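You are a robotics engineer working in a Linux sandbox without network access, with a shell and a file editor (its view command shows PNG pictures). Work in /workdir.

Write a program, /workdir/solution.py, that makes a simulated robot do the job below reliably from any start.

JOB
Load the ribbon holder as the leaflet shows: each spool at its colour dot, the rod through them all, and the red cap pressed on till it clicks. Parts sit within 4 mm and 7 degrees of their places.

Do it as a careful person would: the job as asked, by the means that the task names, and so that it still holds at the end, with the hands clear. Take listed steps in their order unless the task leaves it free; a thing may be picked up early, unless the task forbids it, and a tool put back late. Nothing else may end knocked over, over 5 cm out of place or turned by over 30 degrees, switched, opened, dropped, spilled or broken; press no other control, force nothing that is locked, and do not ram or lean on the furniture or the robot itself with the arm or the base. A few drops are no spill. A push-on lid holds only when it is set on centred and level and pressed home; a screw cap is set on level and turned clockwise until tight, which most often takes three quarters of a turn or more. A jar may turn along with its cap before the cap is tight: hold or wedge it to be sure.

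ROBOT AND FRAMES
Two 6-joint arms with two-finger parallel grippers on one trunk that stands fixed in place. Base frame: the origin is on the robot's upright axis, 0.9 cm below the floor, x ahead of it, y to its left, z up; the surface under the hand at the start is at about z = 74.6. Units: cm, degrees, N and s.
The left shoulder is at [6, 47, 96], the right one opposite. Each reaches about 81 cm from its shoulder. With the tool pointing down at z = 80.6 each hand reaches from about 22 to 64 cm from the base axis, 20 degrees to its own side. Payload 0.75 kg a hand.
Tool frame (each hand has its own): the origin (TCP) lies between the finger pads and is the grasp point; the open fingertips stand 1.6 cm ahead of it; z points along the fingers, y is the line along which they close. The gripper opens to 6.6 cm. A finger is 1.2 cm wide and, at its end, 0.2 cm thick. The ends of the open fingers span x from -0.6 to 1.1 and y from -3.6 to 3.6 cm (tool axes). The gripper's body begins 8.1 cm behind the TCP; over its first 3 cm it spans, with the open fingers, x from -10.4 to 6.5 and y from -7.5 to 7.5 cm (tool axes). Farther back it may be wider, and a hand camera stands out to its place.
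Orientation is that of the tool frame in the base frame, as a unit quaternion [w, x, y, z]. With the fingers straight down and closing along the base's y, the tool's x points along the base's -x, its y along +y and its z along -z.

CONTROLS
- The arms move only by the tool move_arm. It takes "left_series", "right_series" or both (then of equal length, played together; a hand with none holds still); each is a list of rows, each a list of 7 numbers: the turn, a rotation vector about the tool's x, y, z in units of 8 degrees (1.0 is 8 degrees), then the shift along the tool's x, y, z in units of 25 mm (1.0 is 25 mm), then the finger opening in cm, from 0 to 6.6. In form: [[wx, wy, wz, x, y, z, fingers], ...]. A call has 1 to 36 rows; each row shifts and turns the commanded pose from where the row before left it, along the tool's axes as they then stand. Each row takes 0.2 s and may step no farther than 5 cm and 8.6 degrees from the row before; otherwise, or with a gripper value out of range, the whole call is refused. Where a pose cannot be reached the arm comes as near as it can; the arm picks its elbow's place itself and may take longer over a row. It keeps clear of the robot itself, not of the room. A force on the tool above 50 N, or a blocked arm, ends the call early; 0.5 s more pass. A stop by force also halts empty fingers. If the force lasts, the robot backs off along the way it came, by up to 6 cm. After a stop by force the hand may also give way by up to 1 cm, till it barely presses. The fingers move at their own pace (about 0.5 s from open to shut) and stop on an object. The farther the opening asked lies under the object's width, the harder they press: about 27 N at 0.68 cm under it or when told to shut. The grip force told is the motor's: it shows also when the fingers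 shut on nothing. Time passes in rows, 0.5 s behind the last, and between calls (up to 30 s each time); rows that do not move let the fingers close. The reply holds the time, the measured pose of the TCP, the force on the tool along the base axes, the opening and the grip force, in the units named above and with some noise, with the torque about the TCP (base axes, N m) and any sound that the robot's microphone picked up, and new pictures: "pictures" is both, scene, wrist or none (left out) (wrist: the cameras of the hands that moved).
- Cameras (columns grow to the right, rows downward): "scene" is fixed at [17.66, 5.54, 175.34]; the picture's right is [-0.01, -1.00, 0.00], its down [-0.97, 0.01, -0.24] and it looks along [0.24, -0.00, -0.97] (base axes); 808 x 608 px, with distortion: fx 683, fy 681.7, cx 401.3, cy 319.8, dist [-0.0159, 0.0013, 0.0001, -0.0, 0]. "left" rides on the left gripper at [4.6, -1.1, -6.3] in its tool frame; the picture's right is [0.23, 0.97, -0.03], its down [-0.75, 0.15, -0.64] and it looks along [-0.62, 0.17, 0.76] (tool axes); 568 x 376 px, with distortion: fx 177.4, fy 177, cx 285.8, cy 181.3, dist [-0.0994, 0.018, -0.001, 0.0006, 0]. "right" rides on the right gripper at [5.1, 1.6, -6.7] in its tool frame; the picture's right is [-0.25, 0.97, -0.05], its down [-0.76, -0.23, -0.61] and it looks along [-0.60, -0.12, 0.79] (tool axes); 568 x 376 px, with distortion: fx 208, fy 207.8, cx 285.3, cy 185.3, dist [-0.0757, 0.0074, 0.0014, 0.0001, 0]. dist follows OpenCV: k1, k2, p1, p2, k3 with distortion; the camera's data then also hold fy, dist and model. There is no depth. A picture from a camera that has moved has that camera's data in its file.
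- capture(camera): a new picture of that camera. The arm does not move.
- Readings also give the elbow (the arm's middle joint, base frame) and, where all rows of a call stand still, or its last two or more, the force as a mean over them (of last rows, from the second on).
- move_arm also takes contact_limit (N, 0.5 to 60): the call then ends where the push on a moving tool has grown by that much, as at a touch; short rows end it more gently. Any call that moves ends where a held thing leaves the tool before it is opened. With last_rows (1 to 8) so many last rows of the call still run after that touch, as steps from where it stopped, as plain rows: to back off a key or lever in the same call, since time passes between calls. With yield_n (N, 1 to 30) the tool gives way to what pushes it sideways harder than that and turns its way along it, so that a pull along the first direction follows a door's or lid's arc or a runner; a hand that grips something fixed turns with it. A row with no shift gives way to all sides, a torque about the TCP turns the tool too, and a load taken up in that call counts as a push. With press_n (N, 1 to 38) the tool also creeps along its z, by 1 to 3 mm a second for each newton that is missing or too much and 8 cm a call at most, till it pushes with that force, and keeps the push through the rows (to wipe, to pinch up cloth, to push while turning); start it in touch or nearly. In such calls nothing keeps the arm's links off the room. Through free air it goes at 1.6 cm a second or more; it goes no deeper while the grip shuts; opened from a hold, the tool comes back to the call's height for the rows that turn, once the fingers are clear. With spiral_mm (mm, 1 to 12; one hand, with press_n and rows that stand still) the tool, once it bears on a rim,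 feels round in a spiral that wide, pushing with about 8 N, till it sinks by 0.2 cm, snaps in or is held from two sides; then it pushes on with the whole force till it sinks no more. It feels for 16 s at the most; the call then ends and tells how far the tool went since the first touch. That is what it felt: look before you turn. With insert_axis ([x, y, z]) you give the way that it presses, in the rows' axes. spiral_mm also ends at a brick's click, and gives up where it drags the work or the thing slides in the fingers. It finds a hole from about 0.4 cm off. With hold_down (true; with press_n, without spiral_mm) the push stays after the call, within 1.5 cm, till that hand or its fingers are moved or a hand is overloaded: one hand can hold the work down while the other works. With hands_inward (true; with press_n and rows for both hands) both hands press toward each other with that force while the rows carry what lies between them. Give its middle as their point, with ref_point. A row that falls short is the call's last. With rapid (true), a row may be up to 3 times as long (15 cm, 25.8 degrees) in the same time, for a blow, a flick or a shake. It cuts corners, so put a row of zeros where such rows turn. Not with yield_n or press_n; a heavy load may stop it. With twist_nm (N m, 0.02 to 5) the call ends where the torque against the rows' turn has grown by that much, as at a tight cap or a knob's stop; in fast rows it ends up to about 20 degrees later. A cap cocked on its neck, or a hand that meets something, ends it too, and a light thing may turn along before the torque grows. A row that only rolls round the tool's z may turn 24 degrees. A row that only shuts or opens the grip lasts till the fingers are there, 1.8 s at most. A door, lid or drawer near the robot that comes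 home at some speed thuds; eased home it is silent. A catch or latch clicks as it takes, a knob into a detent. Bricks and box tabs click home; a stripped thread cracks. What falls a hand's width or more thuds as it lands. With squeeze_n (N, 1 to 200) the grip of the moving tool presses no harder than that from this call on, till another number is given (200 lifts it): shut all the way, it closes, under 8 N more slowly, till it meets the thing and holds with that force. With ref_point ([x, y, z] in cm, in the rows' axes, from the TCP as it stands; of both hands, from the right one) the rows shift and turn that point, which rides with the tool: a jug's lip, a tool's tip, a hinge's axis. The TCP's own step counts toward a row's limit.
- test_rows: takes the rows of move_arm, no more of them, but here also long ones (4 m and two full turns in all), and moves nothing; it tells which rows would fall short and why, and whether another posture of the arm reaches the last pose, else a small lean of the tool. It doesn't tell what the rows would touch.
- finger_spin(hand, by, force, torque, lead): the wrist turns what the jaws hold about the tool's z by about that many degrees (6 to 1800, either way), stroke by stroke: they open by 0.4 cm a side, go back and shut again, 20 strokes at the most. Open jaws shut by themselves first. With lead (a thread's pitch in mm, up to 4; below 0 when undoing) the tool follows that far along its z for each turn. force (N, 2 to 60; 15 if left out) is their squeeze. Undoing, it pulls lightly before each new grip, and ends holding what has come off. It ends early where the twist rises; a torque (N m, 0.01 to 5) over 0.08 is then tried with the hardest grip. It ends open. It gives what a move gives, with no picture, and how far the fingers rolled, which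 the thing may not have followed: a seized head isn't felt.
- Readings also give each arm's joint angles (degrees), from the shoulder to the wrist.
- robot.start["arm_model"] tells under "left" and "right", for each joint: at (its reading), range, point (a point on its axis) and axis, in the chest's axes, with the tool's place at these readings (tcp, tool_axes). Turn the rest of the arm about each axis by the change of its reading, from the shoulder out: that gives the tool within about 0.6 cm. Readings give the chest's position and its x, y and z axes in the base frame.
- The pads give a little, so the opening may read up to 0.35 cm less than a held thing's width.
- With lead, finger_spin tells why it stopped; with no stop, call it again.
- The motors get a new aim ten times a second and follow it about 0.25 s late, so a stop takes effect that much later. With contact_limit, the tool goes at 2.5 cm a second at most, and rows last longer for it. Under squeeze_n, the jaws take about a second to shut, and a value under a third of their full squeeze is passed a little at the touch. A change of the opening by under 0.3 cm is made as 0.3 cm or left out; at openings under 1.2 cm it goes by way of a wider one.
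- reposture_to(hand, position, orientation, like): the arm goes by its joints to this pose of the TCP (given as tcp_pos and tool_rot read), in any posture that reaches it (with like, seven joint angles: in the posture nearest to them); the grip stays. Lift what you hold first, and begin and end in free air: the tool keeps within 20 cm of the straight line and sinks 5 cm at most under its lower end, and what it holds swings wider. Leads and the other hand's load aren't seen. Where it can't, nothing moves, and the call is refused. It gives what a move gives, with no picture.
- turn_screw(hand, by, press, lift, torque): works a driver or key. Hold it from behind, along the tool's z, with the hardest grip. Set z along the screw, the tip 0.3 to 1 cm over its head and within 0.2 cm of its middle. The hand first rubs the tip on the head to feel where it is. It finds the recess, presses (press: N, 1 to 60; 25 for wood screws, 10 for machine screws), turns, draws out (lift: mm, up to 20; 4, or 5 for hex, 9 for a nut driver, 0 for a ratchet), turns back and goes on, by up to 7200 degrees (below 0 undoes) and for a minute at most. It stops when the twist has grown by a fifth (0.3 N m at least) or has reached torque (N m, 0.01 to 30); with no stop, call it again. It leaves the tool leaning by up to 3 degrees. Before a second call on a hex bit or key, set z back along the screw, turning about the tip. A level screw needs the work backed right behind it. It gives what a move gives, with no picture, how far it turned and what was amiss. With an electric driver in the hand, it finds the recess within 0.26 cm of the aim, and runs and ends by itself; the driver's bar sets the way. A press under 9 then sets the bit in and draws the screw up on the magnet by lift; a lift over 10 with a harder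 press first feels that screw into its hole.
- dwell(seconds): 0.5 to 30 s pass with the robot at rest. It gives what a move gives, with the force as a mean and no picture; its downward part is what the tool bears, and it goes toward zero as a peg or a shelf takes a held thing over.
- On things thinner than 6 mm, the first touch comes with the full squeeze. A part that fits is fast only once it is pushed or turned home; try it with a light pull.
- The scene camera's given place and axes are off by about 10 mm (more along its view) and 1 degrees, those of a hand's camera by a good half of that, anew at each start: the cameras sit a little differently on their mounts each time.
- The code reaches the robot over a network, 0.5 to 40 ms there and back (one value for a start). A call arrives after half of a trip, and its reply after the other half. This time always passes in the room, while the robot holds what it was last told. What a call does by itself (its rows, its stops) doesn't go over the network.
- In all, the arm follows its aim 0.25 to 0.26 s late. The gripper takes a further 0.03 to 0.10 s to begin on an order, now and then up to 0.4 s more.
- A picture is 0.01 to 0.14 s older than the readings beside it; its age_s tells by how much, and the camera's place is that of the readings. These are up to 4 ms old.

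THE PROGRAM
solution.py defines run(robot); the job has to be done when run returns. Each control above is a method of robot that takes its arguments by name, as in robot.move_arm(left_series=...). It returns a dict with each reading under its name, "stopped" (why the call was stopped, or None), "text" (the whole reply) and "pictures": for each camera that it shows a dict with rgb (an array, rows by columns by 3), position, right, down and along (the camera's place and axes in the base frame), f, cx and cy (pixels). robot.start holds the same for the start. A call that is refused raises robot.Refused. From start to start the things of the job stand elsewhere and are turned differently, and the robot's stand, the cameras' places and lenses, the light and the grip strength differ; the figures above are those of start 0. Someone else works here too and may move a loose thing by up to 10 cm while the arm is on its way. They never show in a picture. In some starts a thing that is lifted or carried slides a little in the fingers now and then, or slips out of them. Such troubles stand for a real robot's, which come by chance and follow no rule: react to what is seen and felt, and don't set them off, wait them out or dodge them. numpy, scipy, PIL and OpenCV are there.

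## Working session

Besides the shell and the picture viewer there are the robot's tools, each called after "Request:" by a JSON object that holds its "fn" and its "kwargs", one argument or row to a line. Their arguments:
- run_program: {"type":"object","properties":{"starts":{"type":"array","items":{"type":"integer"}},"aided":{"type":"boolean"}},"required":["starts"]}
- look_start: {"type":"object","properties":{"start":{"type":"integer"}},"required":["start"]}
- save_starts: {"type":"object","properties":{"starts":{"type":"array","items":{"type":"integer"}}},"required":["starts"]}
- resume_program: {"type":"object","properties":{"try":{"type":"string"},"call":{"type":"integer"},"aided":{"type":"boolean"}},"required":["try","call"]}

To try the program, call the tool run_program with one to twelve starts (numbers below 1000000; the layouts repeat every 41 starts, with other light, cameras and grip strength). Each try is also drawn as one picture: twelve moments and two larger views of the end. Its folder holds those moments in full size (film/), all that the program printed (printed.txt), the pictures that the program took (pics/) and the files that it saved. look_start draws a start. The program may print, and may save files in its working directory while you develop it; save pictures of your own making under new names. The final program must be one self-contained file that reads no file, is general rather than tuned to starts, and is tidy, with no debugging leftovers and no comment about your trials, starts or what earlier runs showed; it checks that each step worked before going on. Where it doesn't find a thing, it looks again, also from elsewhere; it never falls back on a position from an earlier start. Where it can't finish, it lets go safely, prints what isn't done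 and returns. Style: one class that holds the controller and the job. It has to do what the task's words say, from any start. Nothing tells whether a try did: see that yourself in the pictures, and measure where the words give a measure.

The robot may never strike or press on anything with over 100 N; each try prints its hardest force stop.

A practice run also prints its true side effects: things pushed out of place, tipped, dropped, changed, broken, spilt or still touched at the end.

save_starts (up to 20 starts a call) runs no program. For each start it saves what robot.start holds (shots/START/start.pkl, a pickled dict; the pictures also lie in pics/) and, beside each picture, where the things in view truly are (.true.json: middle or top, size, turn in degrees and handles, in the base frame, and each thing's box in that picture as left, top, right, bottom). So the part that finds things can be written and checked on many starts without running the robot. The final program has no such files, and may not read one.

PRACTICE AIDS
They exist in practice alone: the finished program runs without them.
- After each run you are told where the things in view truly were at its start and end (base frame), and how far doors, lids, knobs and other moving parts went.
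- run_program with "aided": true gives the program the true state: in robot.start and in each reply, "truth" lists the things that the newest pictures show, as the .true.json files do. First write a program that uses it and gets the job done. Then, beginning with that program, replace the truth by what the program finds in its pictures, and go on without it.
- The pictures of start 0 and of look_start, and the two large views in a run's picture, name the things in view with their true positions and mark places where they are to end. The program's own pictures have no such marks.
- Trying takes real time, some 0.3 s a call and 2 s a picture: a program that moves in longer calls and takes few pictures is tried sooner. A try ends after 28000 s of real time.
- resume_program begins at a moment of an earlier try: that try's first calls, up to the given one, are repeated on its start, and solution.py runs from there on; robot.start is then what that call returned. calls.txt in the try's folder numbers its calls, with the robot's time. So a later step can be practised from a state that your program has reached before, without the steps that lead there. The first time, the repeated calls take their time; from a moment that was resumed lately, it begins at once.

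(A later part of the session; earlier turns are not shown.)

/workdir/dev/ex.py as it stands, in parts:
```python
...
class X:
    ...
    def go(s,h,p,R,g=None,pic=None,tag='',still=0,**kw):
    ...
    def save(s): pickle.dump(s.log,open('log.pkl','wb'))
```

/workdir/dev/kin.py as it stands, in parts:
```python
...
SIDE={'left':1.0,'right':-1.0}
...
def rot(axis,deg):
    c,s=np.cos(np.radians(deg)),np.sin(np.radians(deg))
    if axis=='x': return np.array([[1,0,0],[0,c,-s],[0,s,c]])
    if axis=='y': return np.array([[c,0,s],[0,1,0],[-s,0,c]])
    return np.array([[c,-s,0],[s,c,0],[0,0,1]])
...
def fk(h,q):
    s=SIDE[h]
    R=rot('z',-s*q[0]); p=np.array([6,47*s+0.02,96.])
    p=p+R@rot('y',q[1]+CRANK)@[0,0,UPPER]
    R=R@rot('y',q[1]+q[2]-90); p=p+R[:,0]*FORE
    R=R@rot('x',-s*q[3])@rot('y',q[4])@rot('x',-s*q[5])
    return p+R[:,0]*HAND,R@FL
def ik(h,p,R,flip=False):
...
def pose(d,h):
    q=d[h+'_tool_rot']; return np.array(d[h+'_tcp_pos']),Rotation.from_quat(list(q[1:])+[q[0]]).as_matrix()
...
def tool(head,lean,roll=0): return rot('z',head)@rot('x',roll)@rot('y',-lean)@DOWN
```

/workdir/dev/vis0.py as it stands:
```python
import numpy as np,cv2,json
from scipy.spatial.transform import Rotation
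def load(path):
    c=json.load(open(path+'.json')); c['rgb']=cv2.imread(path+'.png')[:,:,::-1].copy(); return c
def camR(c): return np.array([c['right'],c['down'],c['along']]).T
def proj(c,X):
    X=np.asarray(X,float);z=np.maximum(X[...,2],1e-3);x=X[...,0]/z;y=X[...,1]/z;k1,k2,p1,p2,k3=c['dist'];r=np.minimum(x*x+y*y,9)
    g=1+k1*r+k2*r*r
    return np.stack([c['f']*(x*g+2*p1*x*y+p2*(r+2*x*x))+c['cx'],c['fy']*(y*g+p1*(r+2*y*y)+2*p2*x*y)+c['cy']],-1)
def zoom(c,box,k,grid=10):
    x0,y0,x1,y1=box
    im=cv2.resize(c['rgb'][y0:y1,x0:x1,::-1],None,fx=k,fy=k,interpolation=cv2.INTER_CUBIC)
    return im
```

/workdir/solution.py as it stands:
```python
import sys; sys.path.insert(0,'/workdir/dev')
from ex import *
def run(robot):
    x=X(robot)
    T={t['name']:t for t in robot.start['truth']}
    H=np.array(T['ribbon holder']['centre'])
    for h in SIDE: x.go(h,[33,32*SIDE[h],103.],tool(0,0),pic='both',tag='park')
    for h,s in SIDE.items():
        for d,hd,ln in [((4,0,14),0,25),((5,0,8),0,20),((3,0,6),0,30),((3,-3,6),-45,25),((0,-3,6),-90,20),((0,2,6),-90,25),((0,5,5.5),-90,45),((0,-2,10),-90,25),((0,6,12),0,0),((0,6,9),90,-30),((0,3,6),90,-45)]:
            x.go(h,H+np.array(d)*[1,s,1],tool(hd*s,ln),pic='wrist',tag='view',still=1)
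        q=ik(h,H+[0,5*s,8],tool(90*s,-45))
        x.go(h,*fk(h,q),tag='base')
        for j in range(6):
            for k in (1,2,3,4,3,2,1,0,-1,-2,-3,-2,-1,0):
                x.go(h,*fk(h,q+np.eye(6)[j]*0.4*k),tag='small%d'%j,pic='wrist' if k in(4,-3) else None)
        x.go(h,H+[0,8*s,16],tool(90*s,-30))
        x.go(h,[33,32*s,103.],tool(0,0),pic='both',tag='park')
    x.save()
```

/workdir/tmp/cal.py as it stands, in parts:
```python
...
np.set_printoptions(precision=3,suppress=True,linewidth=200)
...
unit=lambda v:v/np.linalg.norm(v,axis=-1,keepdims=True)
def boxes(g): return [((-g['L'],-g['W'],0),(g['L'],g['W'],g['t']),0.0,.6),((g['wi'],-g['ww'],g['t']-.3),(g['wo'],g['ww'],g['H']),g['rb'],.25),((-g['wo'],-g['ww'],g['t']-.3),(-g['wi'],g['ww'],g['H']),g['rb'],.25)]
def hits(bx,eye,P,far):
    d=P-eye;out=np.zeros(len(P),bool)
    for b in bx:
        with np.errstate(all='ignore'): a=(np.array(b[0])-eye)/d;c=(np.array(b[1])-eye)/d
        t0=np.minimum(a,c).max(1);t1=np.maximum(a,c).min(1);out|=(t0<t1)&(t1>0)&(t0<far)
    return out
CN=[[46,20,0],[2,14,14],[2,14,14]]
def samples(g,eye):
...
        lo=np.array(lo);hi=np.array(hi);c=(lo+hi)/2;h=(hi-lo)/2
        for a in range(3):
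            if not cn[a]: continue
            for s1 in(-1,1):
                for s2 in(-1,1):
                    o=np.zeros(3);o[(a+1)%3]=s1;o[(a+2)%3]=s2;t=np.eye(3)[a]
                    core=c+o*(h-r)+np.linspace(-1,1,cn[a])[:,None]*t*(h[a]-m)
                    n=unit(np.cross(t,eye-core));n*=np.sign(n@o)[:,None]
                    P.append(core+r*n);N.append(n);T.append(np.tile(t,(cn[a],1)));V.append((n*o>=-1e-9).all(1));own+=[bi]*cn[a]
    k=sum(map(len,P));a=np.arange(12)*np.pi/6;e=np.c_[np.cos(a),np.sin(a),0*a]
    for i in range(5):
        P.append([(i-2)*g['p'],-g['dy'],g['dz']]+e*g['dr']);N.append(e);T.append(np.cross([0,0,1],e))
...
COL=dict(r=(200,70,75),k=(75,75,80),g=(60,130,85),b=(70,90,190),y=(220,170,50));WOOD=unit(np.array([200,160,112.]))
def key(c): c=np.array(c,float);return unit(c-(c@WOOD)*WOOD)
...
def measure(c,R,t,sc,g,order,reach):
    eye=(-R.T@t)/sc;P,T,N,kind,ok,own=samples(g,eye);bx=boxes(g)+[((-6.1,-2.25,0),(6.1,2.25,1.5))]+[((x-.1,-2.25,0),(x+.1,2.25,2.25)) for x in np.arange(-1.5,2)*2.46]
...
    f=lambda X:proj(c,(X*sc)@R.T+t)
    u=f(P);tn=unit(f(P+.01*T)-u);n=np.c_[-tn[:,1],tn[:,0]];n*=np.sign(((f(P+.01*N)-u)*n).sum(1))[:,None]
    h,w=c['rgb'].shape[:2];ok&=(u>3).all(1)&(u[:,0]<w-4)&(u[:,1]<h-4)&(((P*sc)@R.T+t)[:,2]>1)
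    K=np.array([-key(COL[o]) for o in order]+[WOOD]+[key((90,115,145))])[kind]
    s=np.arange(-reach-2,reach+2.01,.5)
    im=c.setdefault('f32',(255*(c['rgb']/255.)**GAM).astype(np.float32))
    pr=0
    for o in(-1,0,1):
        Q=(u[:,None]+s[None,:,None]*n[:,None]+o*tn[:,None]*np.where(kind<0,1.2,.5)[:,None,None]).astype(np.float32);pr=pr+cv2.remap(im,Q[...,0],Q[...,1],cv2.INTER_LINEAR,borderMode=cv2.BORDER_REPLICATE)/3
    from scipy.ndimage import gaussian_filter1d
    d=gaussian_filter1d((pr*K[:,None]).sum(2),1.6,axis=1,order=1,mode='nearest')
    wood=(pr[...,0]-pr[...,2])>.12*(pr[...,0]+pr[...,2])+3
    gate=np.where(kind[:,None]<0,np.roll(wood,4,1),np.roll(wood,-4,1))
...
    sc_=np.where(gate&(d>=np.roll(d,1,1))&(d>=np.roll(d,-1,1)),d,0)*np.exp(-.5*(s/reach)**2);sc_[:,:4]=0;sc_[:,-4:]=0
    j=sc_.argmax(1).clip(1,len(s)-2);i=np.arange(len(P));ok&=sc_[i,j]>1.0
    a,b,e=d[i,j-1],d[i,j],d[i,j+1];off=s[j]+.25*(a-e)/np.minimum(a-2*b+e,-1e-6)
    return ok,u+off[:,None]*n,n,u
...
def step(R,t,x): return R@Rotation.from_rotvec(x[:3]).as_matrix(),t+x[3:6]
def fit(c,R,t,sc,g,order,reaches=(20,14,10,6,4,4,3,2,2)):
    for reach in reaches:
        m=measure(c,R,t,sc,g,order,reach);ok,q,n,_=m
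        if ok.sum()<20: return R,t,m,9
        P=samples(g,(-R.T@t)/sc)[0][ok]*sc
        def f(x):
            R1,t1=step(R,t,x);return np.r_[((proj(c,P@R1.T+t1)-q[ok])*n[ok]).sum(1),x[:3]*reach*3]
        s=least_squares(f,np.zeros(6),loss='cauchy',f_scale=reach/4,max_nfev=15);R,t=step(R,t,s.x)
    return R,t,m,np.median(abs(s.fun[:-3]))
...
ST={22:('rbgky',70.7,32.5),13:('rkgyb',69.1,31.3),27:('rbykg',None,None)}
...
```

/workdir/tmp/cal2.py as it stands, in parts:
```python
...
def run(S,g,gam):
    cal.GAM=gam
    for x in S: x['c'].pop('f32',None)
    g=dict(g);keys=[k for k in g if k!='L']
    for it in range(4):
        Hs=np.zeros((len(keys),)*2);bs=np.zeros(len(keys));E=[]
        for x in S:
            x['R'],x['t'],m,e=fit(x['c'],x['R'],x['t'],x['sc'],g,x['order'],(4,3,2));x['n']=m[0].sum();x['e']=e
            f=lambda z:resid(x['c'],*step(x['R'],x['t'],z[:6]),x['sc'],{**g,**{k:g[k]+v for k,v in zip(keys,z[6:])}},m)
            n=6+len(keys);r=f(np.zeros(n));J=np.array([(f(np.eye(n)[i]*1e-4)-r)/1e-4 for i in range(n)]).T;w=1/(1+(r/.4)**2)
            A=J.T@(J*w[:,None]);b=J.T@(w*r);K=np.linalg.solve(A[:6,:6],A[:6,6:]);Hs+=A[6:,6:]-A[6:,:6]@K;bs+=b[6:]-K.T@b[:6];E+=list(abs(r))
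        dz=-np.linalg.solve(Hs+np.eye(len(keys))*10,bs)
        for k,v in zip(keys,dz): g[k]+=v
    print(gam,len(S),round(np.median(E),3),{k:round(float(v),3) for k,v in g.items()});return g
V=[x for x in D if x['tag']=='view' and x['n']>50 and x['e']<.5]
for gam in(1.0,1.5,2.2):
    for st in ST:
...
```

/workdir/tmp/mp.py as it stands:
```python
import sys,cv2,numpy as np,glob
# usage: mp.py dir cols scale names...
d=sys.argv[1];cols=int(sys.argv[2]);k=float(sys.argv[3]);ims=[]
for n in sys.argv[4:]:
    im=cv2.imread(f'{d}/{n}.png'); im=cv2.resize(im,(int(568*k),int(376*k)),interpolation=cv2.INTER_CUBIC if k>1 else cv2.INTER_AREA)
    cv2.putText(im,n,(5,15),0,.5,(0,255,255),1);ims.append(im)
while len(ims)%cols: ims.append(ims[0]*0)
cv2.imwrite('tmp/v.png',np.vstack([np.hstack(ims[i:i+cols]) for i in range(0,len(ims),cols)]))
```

View /workdir/tmp/v.png

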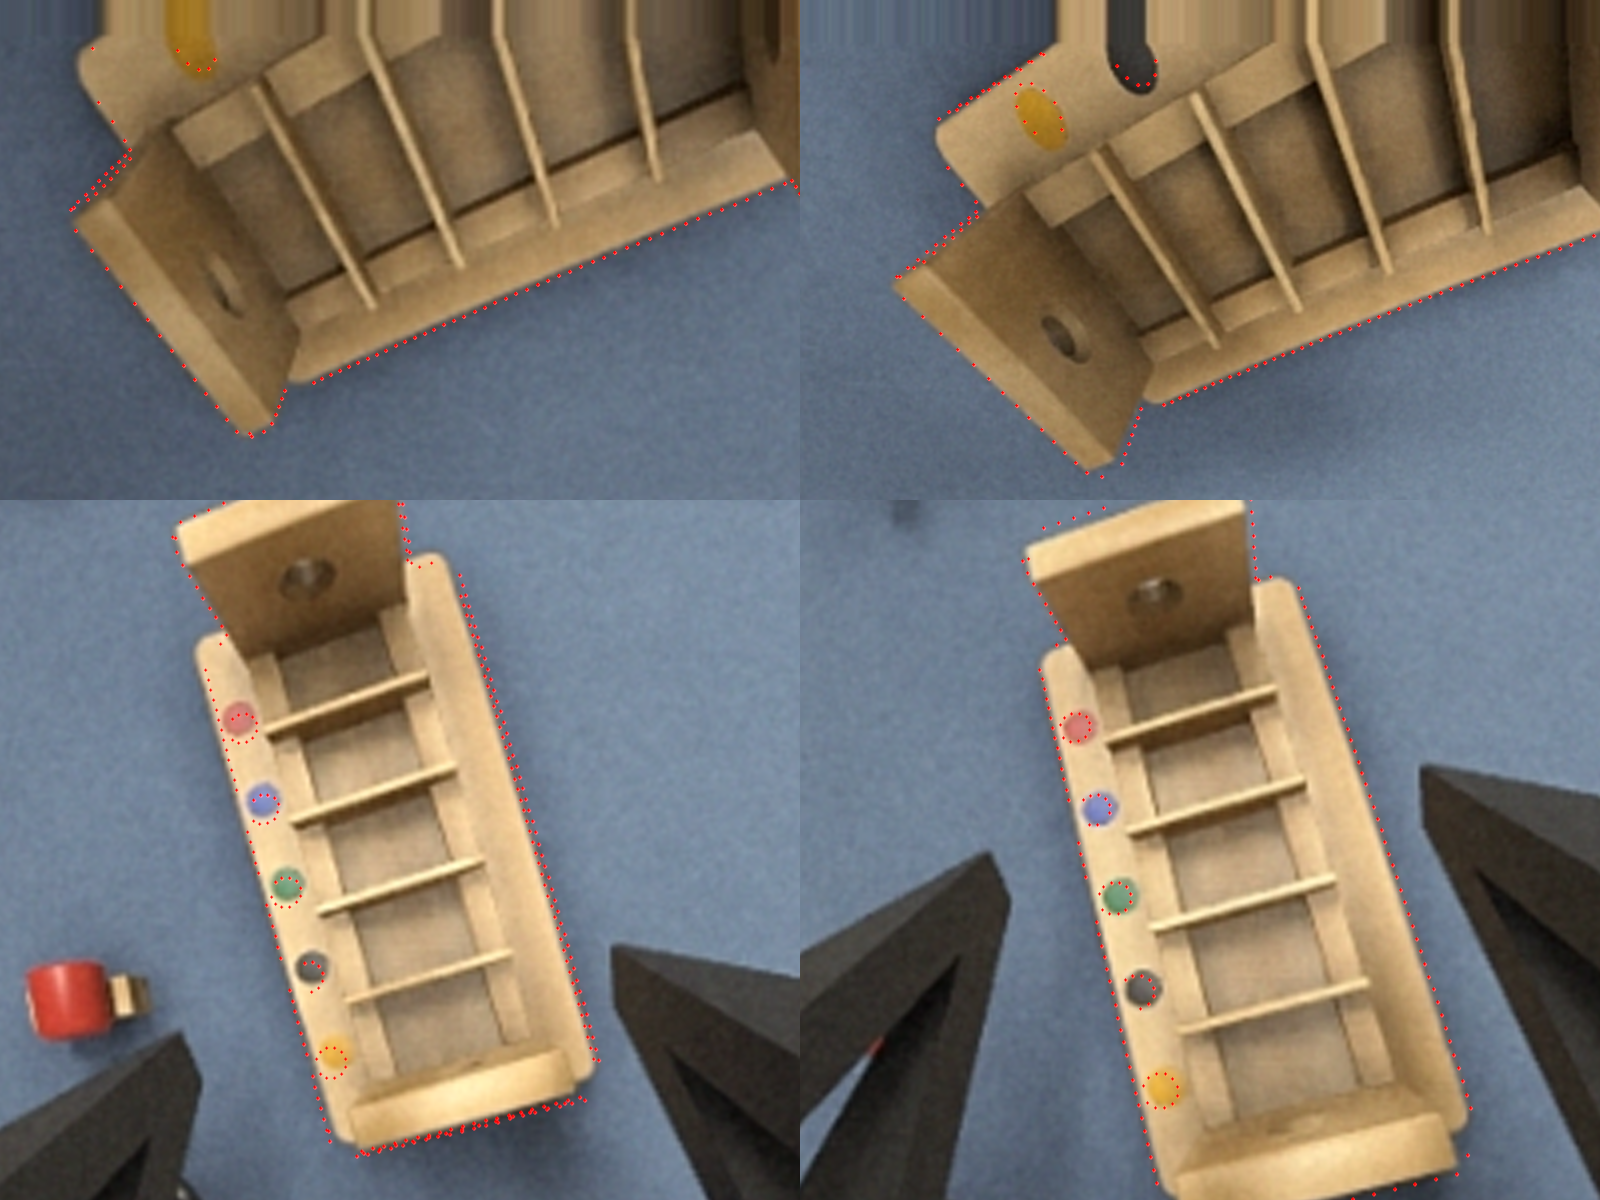

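```bash
cd /workdir; python3 - <<'E'
s=open('tmp/cal.py').read()
s=s.replace("G=dict(L=7.6,W=3.657,t=.95,wi=6.1,wo=6.95,ww=2.36,H=5.966,p=2.46,dy=3.05,dr=.42,rb=.1,rb0=.03,dz=.97)","G=dict(L=7.6,W=3.657,t=.94,wi=6.05,wo=7.,ww=2.35,H=5.9,p=2.46,dy=2.95,dr=.47,rb=.1,dz=.96,dh=2.25)")
s=s.replace("g['rb0']","0.0")
s=s.replace("P=[];T=[];N=[]\n","P=[];T=[];N=[];V=[];own=[]\n")
s=s.replace("for (lo,hi,r,m),cn in zip(boxes(g),CN):","for bi,((lo,hi,r,m),cn) in enumerate(zip(boxes(g),CN)):")
s=s.replace("T.append(np.tile(t,(cn[a],1)))","T.append(np.tile(t,(cn[a],1)));V.append((n*o>=-1e-9).all(1));own+=[bi]*cn[a]")
s=s.replace("    return np.vstack(P),np.vstack(T),np.vstack(N),np.r_[np.full(k,-1),np.repeat(np.arange(5),12)]",
"""    for i in range(4):
        P.append(np.c_[np.full(10,(i-1.5)*g['p']),np.linspace(-1.9,1.9,10),np.full(10,g['dh'])]);N.append(np.tile([1.,0,.01],(10,1)));T.append(np.tile([0,1.,0],(10,1)))
    return np.vstack(P),np.vstack(T),np.vstack(N),np.r_[np.full(k,-1),np.repeat(np.arange(5),12),np.full(40,5)],np.r_[np.concatenate(V),np.ones(100,bool)],np.r_[own,np.zeros(60,int),np.repeat(np.arange(4,8),10)]""")
s=s.replace("P,T,N,kind=samples","P,T,N,kind,ok,own=samples")
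s=s.replace("    ok=np.where(kind<0,~hits(bx,eye,P+.15*N,9),~hits(bx[1:],eye,P+.1*N,.99))","    for bi,b in enumerate(bx):\n        for e in(0,.12): ok&=(own==bi)|~hits([b],eye,P+e*N,np.where(kind<0,9,.99))")
s=s.replace("for o in order]+[key(","for o in order]+[WOOD]+[key(")
s=s.replace("    sc_=np.where(gate","    d=np.where(kind[:,None]==5,-gaussian_filter1d(pr@WOOD,2.4,axis=1,order=2,mode='nearest')*2,d)\n    sc_=np.where(gate")
s=s.replace("x[:3]*reach*10]","x[:3]*reach*3]").replace("(20,14,10,6,4,2,2)","(20,14,10,6,4,4,3,2,2)").replace("GAM=1.0","GAM=1.5")
open('tmp/cal.py','w').write(s)
s=open('tmp/cal2.py').read()
s=s.replace("(1.0,1.6)","(1.0,1.5,2.2)").replace("(3,2))","(4,3,2))")
open('tmp/cal2.py','w').write(s)
E
export OMP_NUM_THREADS=1; python3 tmp/cal.py; python3 tmp/cal2.py
```

```text
22 [0.993 1.024 1.024] [(207, 0.37), (110, 0.42), (186, 0.29), (234, 0.3), (128, 0.38), (161, 0.45), (194, 0.34), (173, 0.43), (186, 0.35), (247, 0.42), (184, 0.42), (186, 0.28), (257, 0.36), (216, 0.25), (225, 0.37)]
13 [0.97  0.986 0.986] [(151, 0.25), (127, 0.17), (175, 0.2), (90, 0.21), (113, 0.32), (228, 0.24), (240, 0.31), (182, 0.49), (155, 0.35), (183, 0.37), (220, 0.4), (169, 0.34), (179, 0.33), (252, 0.34), (219, 0.28), (226, 0.35)]
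27 [0.995 0.961 0.961] [(108, 0.16), (141, 0.23), (177, 0.44), (136, 0.21), (149, 0.26), (209, 0.33), (139, 0.3), (148, 0.31), (246, 0.19), (235, 0.27), (238, 0.3), (137, 0.22), (149, 0.35), (158, 0.34), (186, 0.33), (91, 0.31), (151, 0.32), (229, 0.27), (202, 0.32), (217, 0.38)]
1.0 4 0.225 {'L': 7.6, 'W': 3.687, 't': 0.736, 'wi': 6.017, 'wo': 6.923, 'ww': 2.227, 'H': 5.564, 'p': 2.447, 'dy': 2.929, 'dr': 0.42, 'rb': -0.176, 'dz': 0.884, 'dh': 2.239}
1.0 11 0.234 {'L': 7.6, 'W': 3.702, 't': 0.871, 'wi': 6.08, 'wo': 7.056, 'ww': 2.304, 'H': 5.706, 'p': 2.471, 'dy': 2.935, 'dr': 0.446, 'rb': 0.106, 'dz': 0.889, 'dh': 2.302}
1.0 7 0.154 {'L': 7.6, 'W': 3.685, 't': 0.574, 'wi': 5.991, 'wo': 6.924, 'ww': 2.274, 'H': 5.493, 'p': 2.427, 'dy': 2.886, 'dr': 0.436, 'rb': 0.116, 'dz': 0.761, 'dh': 2.124}
1.0 9 0.23 {'L': 7.6, 'W': 3.671, 't': 0.54, 'wi': 5.918, 'wo': 6.946, 'ww': 2.273, 'H': 5.437, 'p': 2.421, 'dy': 2.894, 'dr': 0.445, 'rb': 0.222, 'dz': 0.698, 'dh': 2.076}
1.0 11 0.193 {'L': 7.6, 'W': 3.702, 't': 0.784, 'wi': 6.027, 'wo': 6.989, 'ww': 2.294, 'H': 5.701, 'p': 2.458, 'dy': 2.923, 'dr': 0.455, 'rb': 0.135, 'dz': 0.904, 'dh': 2.274}
1.0 9 0.173 {'L': 7.6, 'W': 3.639, 't': 0.759, 'wi': 5.982, 'wo': 7.018, 'ww': 2.291, 'H': 5.636, 'p': 2.447, 'dy': 2.952, 'dr': 0.467, 'rb': 0.204, 'dz': 0.922, 'dh': 2.285}
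1.0 51 0.209 {'L': 7.6, 'W': 3.679, 't': 0.614, 'wi': 5.981, 'wo': 6.948, 'ww': 2.276, 'H': 5.514, 'p': 2.435, 'dy': 2.906, 'dr': 0.447, 'rb': 0.138, 'dz': 0.769, 'dh': 2.144}
1.5 4 0.203 {'L': 7.6, 'W': 3.672, 't': 0.751, 'wi': 6.066, 'wo': 6.969, 'ww': 2.263, 'H': 5.625, 'p': 2.46, 'dy': 2.946, 'dr': 0.457, 'rb': -0.077, 'dz': 0.919, 'dh': 2.29}
1.5 11 0.238 {'L': 7.6, 'W': 3.694, 't': 0.782, 'wi': 6.102, 'wo': 7.052, 'ww': 2.313, 'H': 5.66, 'p': 2.48, 'dy': 2.948, 'dr': 0.465, 'rb': 0.077, 'dz': 0.881, 'dh': 2.272}
1.5 7 0.099 {'L': 7.6, 'W': 3.644, 't': 0.797, 'wi': 6.071, 'wo': 7.01, 'ww': 2.299, 'H': 5.673, 'p': 2.464, 'dy': 2.938, 'dr': 0.468, 'rb': 0.084, 'dz': 0.925, 'dh': 2.294}
1.5 9 0.198 {'L': 7.6, 'W': 3.677, 't': 0.573, 'wi': 5.988, 'wo': 6.929, 'ww': 2.277, 'H': 5.503, 'p': 2.437, 'dy': 2.911, 'dr': 0.461, 'rb': 0.105, 'dz': 0.797, 'dh': 2.166}
1.5 11 0.12 {'L': 7.6, 'W': 3.656, 't': 0.853, 'wi': 6.079, 'wo': 7.026, 'ww': 2.305, 'H': 5.728, 'p': 2.472, 'dy': 2.947, 'dr': 0.473, 'rb': 0.094, 'dz': 0.964, 'dh': 2.334}
1.5 9 0.176 {'L': 7.6, 'W': 3.684, 't': 0.825, 'wi': 5.978, 'wo': 6.978, 'ww': 2.288, 'H': 5.74, 'p': 2.44, 'dy': 2.9, 'dr': 0.461, 'rb': 0.16, 'dz': 1.032, 'dh': 2.41}
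1.5 51 0.178 {'L': 7.6, 'W': 3.67, 't': 0.727, 'wi': 6.053, 'wo': 7.005, 'ww': 2.296, 'H': 5.625, 'p': 2.463, 'dy': 2.933, 'dr': 0.467, 'rb': 0.094, 'dz': 0.877, 'dh': 2.252}
2.2 4 0.17 {'L': 7.6, 'W': 3.645, 't': 0.867, 'wi': 6.126, 'wo': 7.003, 'ww': 2.289, 'H': 5.738, 'p': 2.475, 'dy': 2.936, 'dr': 0.492, 'rb': -0.03, 'dz': 0.991, 'dh': 2.382}
2.2 11 0.136 {'L': 7.6, 'W': 3.636, 't': 0.5, 'wi': 6.085, 'wo': 7.1, 'ww': 2.337, 'H': 5.39, 'p': 2.491, 'dy': 2.953, 'dr': 0.491, 'rb': 0.176, 'dz': 0.612, 'dh': 1.99}
2.2 7 0.08 {'L': 7.6, 'W': 3.625, 't': 0.849, 'wi': 6.068, 'wo': 7.061, 'ww': 2.311, 'H': 5.719, 'p': 2.483, 'dy': 2.94, 'dr': 0.5, 'rb': 0.118, 'dz': 0.942, 'dh': 2.32}
2.2 9 0.141 {'L': 7.6, 'W': 3.635, 't': 0.618, 'wi': 6.076, 'wo': 7.087, 'ww': 2.333, 'H': 5.517, 'p': 2.487, 'dy': 2.951, 'dr': 0.493, 'rb': 0.175, 'dz': 0.747, 'dh': 2.127}
2.2 11 0.11 {'L': 7.6, 'W': 3.625, 't': 0.389, 'wi': 6.11, 'wo': 7.064, 'ww': 2.319, 'H': 5.237, 'p': 2.489, 'dy': 2.95, 'dr': 0.492, 'rb': 0.086, 'dz': 0.472, 'dh': 1.844}
2.2 9 0.144 {'L': 7.6, 'W': 3.641, 't': 1.268, 'wi': 6.088, 'wo': 7.068, 'ww': 2.339, 'H': 6.193, 'p': 2.482, 'dy': 2.969, 'dr': 0.486, 'rb': 0.144, 'dz': 1.437, 'dh': 2.811}
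2.2 51 0.137 {'L': 7.6, 'W': 3.633, 't': 0.371, 'wi': 6.089, 'wo': 7.063, 'ww': 2.321, 'H': 5.251, 'p': 2.484, 'dy': 2.947, 'dr': 0.492, 'rb': 0.115, 'dz': 0.491, 'dh': 1.866}
```

```bash
cd /workdir
cat > tmp/cal3.py <<'E'
import sys;sys.path.insert(0,'tmp')
from cal import *
import cal
cal.GAM=2.2
g=dict(L=7.6,W=3.635,t=.85,wi=6.09,wo=7.065,ww=2.32,H=5.7,p=2.484,dy=2.95,dr=.492,rb=.115,dz=.94,dh=2.315)
D=pickle.load(open('tmp/D.pkl','rb'))
for x in D:
    x['c'].pop('f32',None);x['R'],x['t'],m,x['e']=fit(x['c'],x['R'],x['t'],x['sc'],g,x['order'],(6,4,3,2,2));x['n']=m[0].sum();x['c'].pop('f32',None)
pickle.dump(D,open('tmp/D.pkl','wb'))
print(np.percentile([x['e'] for x in D],[10,50,90,100]))
V=[x for x in D if x['tag']=='view' and x['st']==22 and x['h']=='right']
def rect(x,o,a,b,w,h,k=100):
    u,v=np.meshgrid(np.arange(-w,w,1/k),np.arange(h,-h,-1/k));P=np.array(o)+u[...,None]*a+v[...,None]*np.array(b)
    q=proj(x['c'],(P*x['sc'])@x['R'].T+x['t']).astype(np.float32);im=cv2.remap(x['c']['rgb'][:,:,::-1].copy(),q[...,0],q[...,1],cv2.INTER_CUBIC)
    im=np.clip(im*(130/np.median(im[...,2])),0,255).astype(np.uint8)
    for i in np.arange(-3,3.1,.5):
        for j in np.arange(-3,3.1,.5): cv2.circle(im,(int((i+w)*k),int((j+h)*k)),3 if i==j==0 else 1,(255,255,0),-1)
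    return im
for i,x in enumerate(V): print(i,(-x['R'].T@x['t']))
A=[rect(V[6],(7.065,0,3.5),[0,1,0],[0,0,1],2.5,3),rect(V[5],(-6.09,0,3.5),[0,1,0],[0,0,1],2.5,3),rect(V[2],(6.09,0,3.5),[0,1,0],[0,0,1],2.5,3)]
B=[rect(V[6],(7.6,0,.5),[0,1,0],[0,0,1],2.5,1.5),rect(V[0],(0,0,2.25),[1,0,0],[0,1,0],2.5,1.5),rect(V[4],(0,0,1.45),[0,1,0],[1,0,0],2.5,1.5)]
cv2.imwrite('tmp/v.png',np.vstack([np.hstack(A),np.hstack(B)]))
E
OMP_NUM_THREADS=1 python3 tmp/cal3.py
```

```text
[0.112 0.161 0.26  0.346]
0 [-2.591 -4.235 21.463]
1 [-2.438 -2.955 15.946]
2 [-2.76  -5.623 11.523]
3 [ 1.02  -4.127 12.059]
4 [ 3.832 -2.086 13.914]
5 [ 9.272 -2.486 12.318]
6 [13.537 -3.133  8.833]
7 [ 5.469 -2.108 17.363]
8 [ 3.823 -5.998 20.925]
9 [ 4.621  0.263 20.114]
10 [ 3.719  0.365 18.174]
```

View /workdir/tmp/v.png

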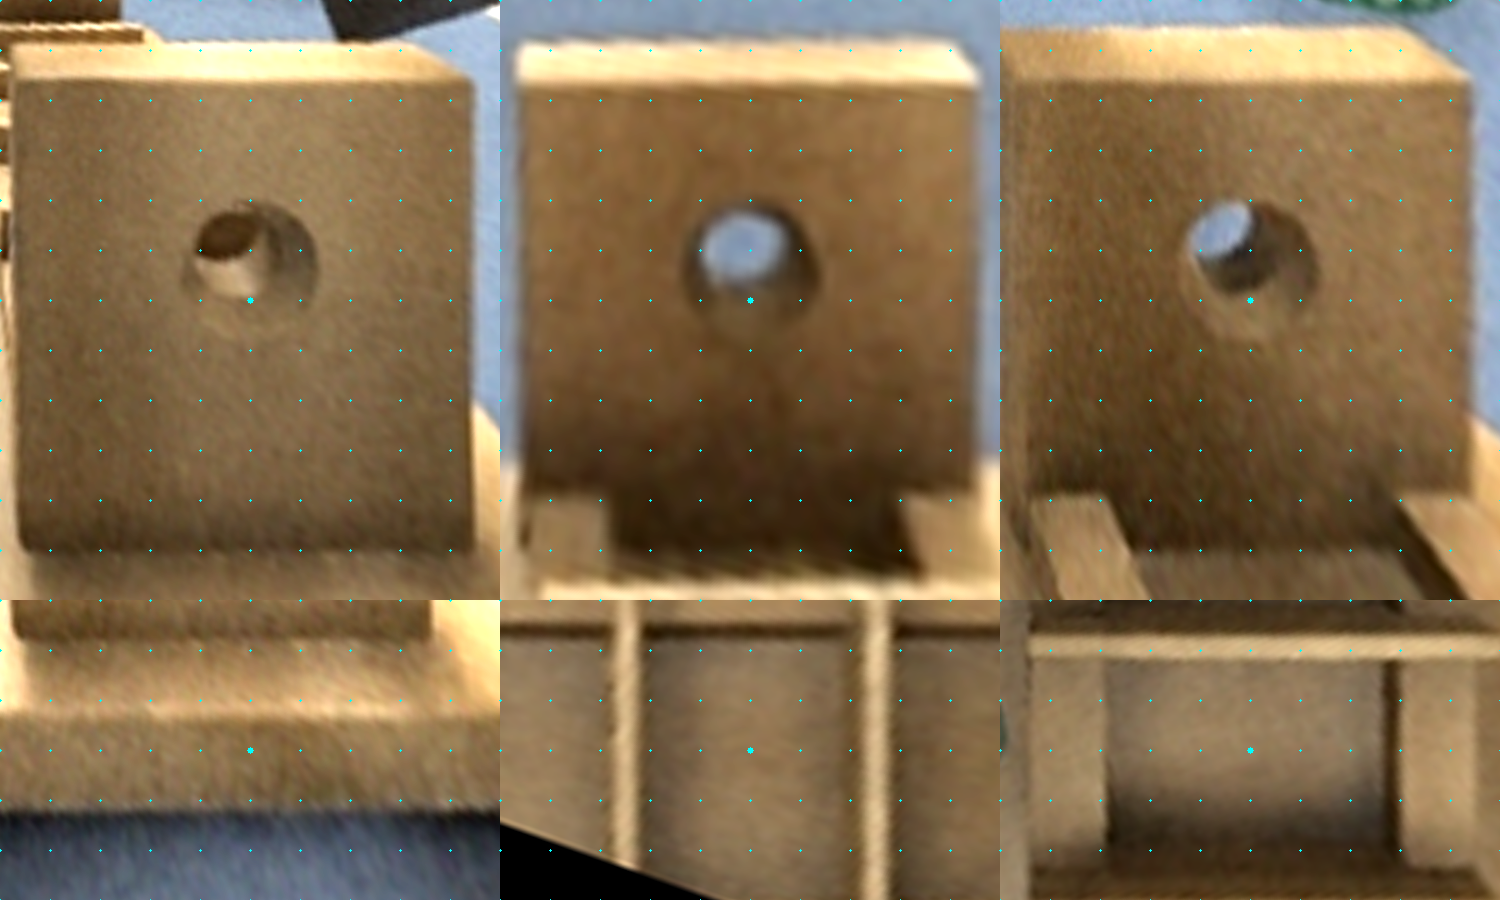

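```bash
cd /workdir
cat > tmp/err.py <<'E'
import sys;sys.path.insert(0,'tmp')
from cal import *
np.set_printoptions(precision=2)
D=pickle.load(open('tmp/D.pkl','rb'))
for st in ST:
  for h in SIDE:
    S=[x for x in D if x['st']==st and x['h']==h];Z=[]
    for x in S:
        c=x['c'];p,R=pose(x['d'],h);Z.append((R.T@(c['position']-p),R.T@camR(c)))
    mp=np.mean([z[0] for z in Z],0);mR=Rotation.from_matrix([z[1] for z in Z]).mean().as_matrix()
    for x in S:
        c=x['c'];R=Rotation.from_matrix(camR(c)).as_matrix()@mR.T;x['qr']=ik(h,c['position']-R@mp,R)
        Rh=rot('z',x['H']['yaw']);ph=np.array(x['H']['centre'])-[0,0,(2.983-.12)*x['sc'][1]]
        x['Rt']=Rh@x['R'].T;x['pt']=ph-x['Rt']@x['t']
        x['eR']=np.degrees(Rotation.from_matrix(R.T@x['Rt']@mR.T).as_rotvec());x['ep']=x['pt']-c['position']
        qt=ik(h,x['pt']-x['Rt']@mR.T@mp,x['Rt']@mR.T);x['dq']=qt-x['qr'] if qt is not None else None
    if st==13:
      for x in S: print(x['tag'],np.round(x['qr']),'eR',x['eR'],'ep',x['ep'],'dq',x['dq'],'c-r',x['q']-x['qr'])
    def res(z):
        r=[]
        for x in S:
            p,R=fk(h,x['qr']+z[:6]);r+=list(p+R@(mp+z[6:9])-x['pt'])+list(np.degrees(Rotation.from_matrix((R@Rotation.from_rotvec(np.radians(z[9:12])).as_matrix()@mR)@x['Rt'].T).as_rotvec())*.3)
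        return np.r_[r,z[:6]*.03,z[6:9]*.3,z[9:12]*.3]
    s=least_squares(res,np.zeros(12));r=s.fun[:-12].reshape(-1,6);print(st,h,s.x,'rms',r.std(0)/[1,1,1,.3,.3,.3])
E
python3 tmp/err.py
```

```text
22 left [-0.76  0.72 -0.88  1.82  0.87  0.83 -0.95  0.5   0.46 -0.17 -0.21 -0.03] rms [0.06 0.05 0.04 0.15 0.11 0.13]
22 right [ 1.49 -0.84  1.69 -2.35 -3.06  1.77  0.28  0.44 -0.8  -0.04  0.21 -0.02] rms [0.05 0.12 0.11 0.4  0.19 0.42]
view [ 55.  63.  23. -24.  78.  57.] eR [ 2.82 -0.09  2.87] ep [-0.52 -0.33 -0.37] dq [ 0.34 -2.3   5.29  1.16 -4.99 -1.71] c-r [ 0.13 -1.91  3.91 -0.85 -2.43  1.23]
view [50. 64. 21. -2. 71.  6.] eR [ 1.86 -2.55  2.81] ep [-0.62 -0.66 -0.33] dq [ 0.77 -3.85  8.3   1.39 -7.12 -2.53] c-r [-0.26 -2.67  2.88 -0.08 -1.44 -0.26]
view [ 43.  49.  50.  20.  66. -52.] eR [-1.21 -3.49  2.12] ep [-0.37 -0.18 -0.25] dq [ 0.1  -2.84  5.87  2.95 -5.86 -4.36] c-r [-0.32 -2.04  1.3   0.23 -0.49 -0.53]
view [ 36.  40.  76.  51.  48. -84.] eR [-2.93 -2.21  1.87] ep [-0.11  0.09 -0.11] dq [ 0.08 -1.82  3.97  4.56 -4.39 -6.23] c-r [-0.23 -1.78  1.08  0.32 -0.53 -0.82]
view [ 46.  63.  12.  17.  86. -43.] eR [-0.16 -3.63  3.3 ] ep [-0.4  -0.93 -0.22] dq [ 0.57 -6.95 14.27  2.7  -9.78 -5.52] c-r [-0.14 -1.19  2.89 -0.1  -1.1  -0.11]
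view [ 39.  39.  65.  27.  61. 118.] eR [2.05 2.19 2.01] ep [0.06 0.29 0.34] dq [-0.4  -1.13  2.34  1.68 -3.71 -3.71] c-r [-0.41 -1.48  0.49 -0.12 -0.22  0.31]
view [ 38.  40.  72.  49.  48. 100.] eR [2.9  1.22 1.71] ep [0.31 0.47 0.24] dq [-0.37 -0.85  1.83  1.87 -3.41 -3.8 ] c-r [-0.36 -0.15  1.09  0.26 -0.57 -0.66]
small0 [37. 37. 76. 49. 50. 99.] eR [2.98 1.29 1.69] ep [0.35 0.51 0.21] dq [-0.45 -0.81  1.8   1.98 -3.42 -3.91] c-r [ 0.34 -1.41  0.21 -0.43 -0.1  -0.01]
small0 [35. 37. 76. 49. 50. 99.] eR [2.97 1.43 1.81] ep [0.22 0.52 0.21] dq [-0.41 -0.94  2.12  2.33 -3.57 -4.32] c-r [-0.37 -1.47  0.22 -0.54 -0.04  0.1 ]
small1 [35. 38. 76. 49. 50. 99.] eR [3.02 1.41 1.79] ep [0.27 0.51 0.22] dq [-0.42 -0.91  2.01  2.21 -3.58 -4.19] c-r [ 0.25  0.01  0.16 -0.26 -0.33 -0.02]
small1 [35. 36. 76. 49. 50. 99.] eR [3.04 1.46 1.8 ] ep [0.26 0.53 0.23] dq [-0.43 -0.93  2.06  2.31 -3.61 -4.29] c-r [ 0.23 -1.37  0.1  -0.21 -0.09 -0.22]
small2 [35. 36. 77. 49. 50. 98.] eR [2.98 1.54 1.76] ep [0.29 0.55 0.21] dq [-0.49 -0.87  2.02  2.47 -3.52 -4.41] c-r [ 0.2  -0.17  0.38 -0.48 -0.26  0.32]
small2 [35. 36. 75. 49. 50. 99.] eR [3.06 1.42 1.85] ep [0.2  0.57 0.26] dq [-0.43 -1.11  2.3   2.29 -3.67 -4.36] c-r [ 0.21 -0.27 -0.03  0.11 -0.34 -0.4 ]
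small3 [35. 36. 76. 51. 50. 99.] eR [3.06 1.48 1.8 ] ep [0.24 0.58 0.27] dq [-0.45 -1.05  2.2   2.35 -3.6  -4.34] c-r [ 0.22 -0.24  0.46 -0.11 -0.32 -0.16]
small3 [35. 36. 76. 49. 50. 99.] eR [3.02 1.52 1.76] ep [0.24 0.57 0.22] dq [-0.47 -0.99  2.24  2.51 -3.65 -4.47] c-r [ 0.21 -0.21  0.16 -0.8  -0.09  0.11]
small4 [35. 36. 76. 49. 51. 99.] eR [3.03 1.56 1.91] ep [0.28 0.56 0.23] dq [-0.5  -0.93  2.1   2.41 -3.58 -4.51] c-r [ 0.2  -0.19  0.06 -0.29  0.12 -0.13]
small4 [35. 36. 76. 49. 49. 99.] eR [2.96 1.49 1.73] ep [0.23 0.58 0.22] dq [-0.47 -0.99  2.22  2.49 -3.58 -4.44] c-r [ 0.21 -0.21  0.29  0.15 -0.39 -0.5 ]
small5 [ 35.  36.  76.  49.  50. 100.] eR [2.96 1.59 1.79] ep [0.25 0.59 0.2 ] dq [-0.48 -0.97  2.24  2.5  -3.62 -4.52] c-r [ 0.21 -0.2   0.3  -0.3  -0.43  0.15]
small5 [35. 36. 76. 49. 50. 98.] eR [3.03 1.42 1.74] ep [0.27 0.55 0.28] dq [-0.45 -0.98  2.05  2.28 -3.51 -4.19] c-r [ 0.21 -0.22  0.21 -0.39 -0.19 -0.42]
13 left [-0.07 -1.38  3.08  2.66 -4.1  -4.3   0.01 -0.42 -0.08 -0.03 -0.14  0.08] rms [0.12 0.12 0.1  0.25 0.13 0.45]
view [ 53.  51.  46. -26.  67.  60.] eR [-1.05  0.1  -1.1 ] ep [-0.07  0.51 -0.71] dq [ 0.24  1.21 -0.95  0.56 -0.98 -1.01] c-r [ 0.16  0.08  0.08 -0.17 -0.56  0.24]
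view [49. 51. 43. -2. 61.  4.] eR [-0.85 -0.74 -0.95] ep [-0.46  0.34 -0.66] dq [ 0.48 -0.52  2.28  0.67 -2.54 -0.82] c-r [-0.31 -0.33  0.8   0.19 -0.69 -0.18]
view [ 46.  57.  31.  14.  77. -45.] eR [-0.3  -1.19 -1.21] ep [-0.6  -0.12 -0.64] dq [ 0.18 -3.37  7.74  1.37 -4.86 -2.48] c-r [-0.2  -0.13  0.29  0.09  0.15 -0.28]
view [ 41.  44.  60.  21.  62. -56.] eR [ 0.05 -1.25 -1.01] ep [-0.6  -0.11 -0.64] dq [ 0.16 -1.48  4.02  1.69 -3.13 -2.52] c-r [-0.03 -1.38  0.35  0.29  0.16 -0.41]
view [ 33.  36.  82.  53.  48. -89.] eR [ 0.29 -0.79 -0.69] ep [-0.48 -0.01 -0.59] dq [ 0.21 -0.41  2.21  2.44 -1.49 -3.27] c-r [-0.2  -1.21  0.45  0.4   0.06 -0.52]
view [ 44.  49.  41.  19.  73. -49.] eR [-0.4 -1.4 -1.1] ep [-0.59 -0.11 -0.61] dq [ 0.1  -2.54  5.95  1.76 -3.84 -2.65] c-r [ 0.14  0.14 -0.26 -0.04  0.13  0.43]
view [ 44.  53.  25.  -0. 102.  44.] eR [-0.87 -0.16 -1.47] ep [-0.33  0.56 -0.44] dq [ 0.6   0.05  0.76  0.53 -1.53 -0.78] c-r [ 0.28 -0.73  1.41  0.05 -0.73  0.26]
view [ 36.  35.  72.  28.  59. 114.] eR [-0.17  0.6  -0.79] ep [ 0.78  0.28 -0.12] dq [-0.38  1.75 -2.61  0.41  0.53 -0.98] c-r [-0.3  -1.36  0.58  0.23 -0.21  0.23]
view [35. 36. 79. 51. 48. 95.] eR [-0.51  0.2  -0.61] ep [ 0.9   0.28 -0.02] dq [-0.31  1.62 -2.82 -0.59  0.44  0.26] c-r [-0.43  0.33  0.45  0.52 -0.1  -0.55]
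small0 [34. 34. 81. 51. 50. 94.] eR [-0.52  0.45 -0.55] ep [ 0.92  0.22 -0.02] dq [-0.38  1.58 -2.58 -0.09  0.35 -0.16] c-r [ 0.44 -1.14  0.24 -0.23 -0.21  0.27]
small0 [32. 34. 81. 51. 50. 94.] eR [-0.41  0.39 -0.7 ] ep [0.84 0.31 0.  ] dq [-0.23  1.6  -2.68 -0.21  0.41 -0.08] c-r [-0.22 -1.14  0.23 -0.16 -0.21  0.01]
small1 [33. 34. 81. 51. 50. 94.] eR [-0.51 -0.12 -0.6 ] ep [0.88 0.35 0.12] dq [-0.16  1.51 -3.02 -1.16  0.58  0.93] c-r [0.29 0.25 0.27 0.02 0.05 0.04]
small1 [33. 33. 81. 51. 50. 95.] eR [-0.49 -0.13 -0.62] ep [0.88 0.35 0.17] dq [-0.17  1.49 -3.05 -1.19  0.64  0.94] c-r [ 0.25 -1.41  0.42  0.16 -0.2  -0.31]
small2 [33. 33. 83. 51. 50. 94.] eR [-0.73 -0.2  -0.67] ep [0.92 0.38 0.11] dq [-0.12  1.5  -2.99 -1.29  0.32  0.96] c-r [ 0.23 -0.13  0.25 -0.1   0.02  0.04]
small2 [33. 33. 80. 50. 50. 94.] eR [-0.3  -0.14 -0.52] ep [0.98 0.36 0.16] dq [-0.24  1.74 -3.48 -1.28  1.01  1.15] c-r [ 0.21 -0.16 -0.19  0.29 -0.15 -0.16]
small3 [33. 33. 81. 52. 50. 94.] eR [-0.49 -0.19 -0.59] ep [0.93 0.36 0.16] dq [-0.17  1.57 -3.21 -1.36  0.67  1.15] c-r [ 0.2  -0.14  0.17  0.26  0.05 -0.09]
small3 [33. 33. 81. 50. 50. 94.] eR [-0.62 -0.42 -0.77] ep [0.73 0.45 0.18] dq [ 0.07  1.31 -2.88 -1.59  0.4   1.21] c-r [ 0.2  -0.15  0.23 -0.18 -0.32  0.12]
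small4 [33. 33. 81. 51. 52. 94.] eR [-0.66 -0.17 -0.7 ] ep [0.82 0.4  0.12] dq [-0.05  1.43 -2.85 -1.15  0.31  0.83] c-r [ 0.17 -0.14  0.23  0.25 -0.07 -0.17]
small4 [33. 33. 81. 51. 49. 94.] eR [-0.39 -0.17 -0.63] ep [0.93 0.35 0.15] dq [-0.2   1.61 -3.26 -1.34  0.82  1.05] c-r [ 0.18 -0.14  0.24  0.16  0.04 -0.12]
small5 [33. 33. 81. 51. 50. 96.] eR [-0.6  -0.19 -0.69] ep [0.91 0.37 0.14] dq [-0.15  1.54 -3.12 -1.32  0.54  0.97] c-r [ 0.18 -0.16  0.28  0.17 -0.08  0.27]
small5 [33. 33. 81. 50. 50. 94.] eR [-0.6  -0.12 -0.62] ep [0.86 0.38 0.15] dq [-0.11  1.47 -2.97 -1.16  0.46  0.92] c-r [ 0.2  -0.14  0.2   0.26 -0.28 -0.94]
13 right [-0.28 -0.08  0.29  0.93 -0.48 -1.51  0.35  0.75  0.4  -0.05 -0.56 -0.08] rms [0.05 0.07 0.07 0.25 0.12 0.09]
27 left [ 0.86 -0.99  1.97 -0.82 -3.3   0.48  0.65  0.47  0.27  0.13 -0.52 -0.06] rms [0.08 0.08 0.07 0.18 0.15 0.44]
27 right [-1.17 -0.15  0.06  3.19  0.8  -0.37  0.78  0.24 -0.58  0.08 -0.02 -0.01] rms [0.12 0.18 0.12 0.59 0.29 0.33]
```

```bash
cd /workdir
cat > solution.py <<'E'
import sys; sys.path.insert(0,'/workdir/dev')
from ex import *
def run(robot):
    x=X(robot)
    for h in SIDE: x.go(h,[33,32*SIDE[h],103.],tool(0,0),pic='both',tag='park')
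    T={t['name']:t for t in robot.start['truth']+x.last['truth']}
    H=np.array(T['ribbon holder']['centre']);C=np.array(T['rod end cap']['centre']);Rd=np.array(T['ribbon rod']['centre'])
    for h,s in SIDE.items():
        x.go(h,H+[-4,12*s,16],tool(90*s,-35))
        for g in (6.6,5.2,3.5,2.1,0,6.6): x.go(h,H+[-2,14*s,8],tool(90*s,-35),g=g,still=3,pic='wrist',tag='fing')
        for d,hd,ln in [((0,1,3.5),90,-35),((0,-1,5),90,-10),((5,0,6),90,-35),((-5,0,3),90,-35)]: x.go(h,C+np.array(d)*[1,s,1],tool(hd*s,ln),pic='wrist',tag='cap',still=1)
        x.go(h,C+[0,0,10],tool(45*s,-20))
        for d,hd,ln in [((1,0,4.5),0,25),((0,0,3),0,40),((0,-1,4),-45,35),((0,0,2.5),-90,42)]: x.go(h,C+np.array(d)*[1,s,1],tool(hd*s,ln),pic='wrist',tag='cap',still=1)
        x.go(h,C+[0,0,10],tool(-90*s,20))
        for d,hd,ln in [((2,-7,4),45,40),((2,-7,4),0,30),((2,7,4),0,30),((3,0,7),0,25),((0,-6,4),90*s,-35),((0,6,4),90*s,-40)]: x.go(h,Rd+np.array(d),tool(hd,ln),pic='wrist',tag='rod',still=1)
        x.go(h,H+[-4,12*s,16],tool(90*s,-35))
        q=ik(h,H+[0,5*s,9],tool(90*s,-45))
        rng=np.random.default_rng(0)
        for name,back,n in(('a',2,1),('b',2,4),('c',4,2)):
            for k in range(8):
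                qq=q+rng.normal(0,.15,6)
                x.go(h,*fk(h,qq-back*np.array([.6,1.5,1,1,1,1])),tag='back')
                P=[x.cmd[h]]+[fk(h,qq-back*np.array([.6,1.5,1,1,1,1])*(1-i/n)) for i in range(1,n+1)]
                rows=[[float(v) for v in list(np.degrees(Rotation.from_matrix(a[1].T@b[1]).as_rotvec())/8)+list(a[1].T@(b[0]-a[0])/2.5)+[6.6]] for a,b in zip(P,P[1:])]
                x.last=robot.move_arm(**{h+'_series':rows});x.cmd[h]=P[-1];x.log.append(('run'+name,h,qq,x.last))
        x.go(h,H+[-4,12*s,16],tool(90*s,-35))
        x.go(h,[38,25*s,H[2]+16],tool(-30*s,10))
        for n,t in T.items():
            if 'spool' in n and t['centre'][1]*s>12:
                P=np.array(t['centre']);az=np.degrees(np.arctan2(P[1]-47*s,P[0]-6))
                x.go(h,P+[0,0,10],tool(az,25),pic='wrist',tag='spool '+n,still=1)
                x.go(h,P+[0,0,4],tool(az,40),pic='wrist',tag='spool '+n,still=1)
                x.go(h,P+[0,0,12],tool(az,25))
        x.go(h,[33,32*s,103.],tool(0,0),pic='both',tag='park')
    x.save()
E
```

```text
(no output)
```

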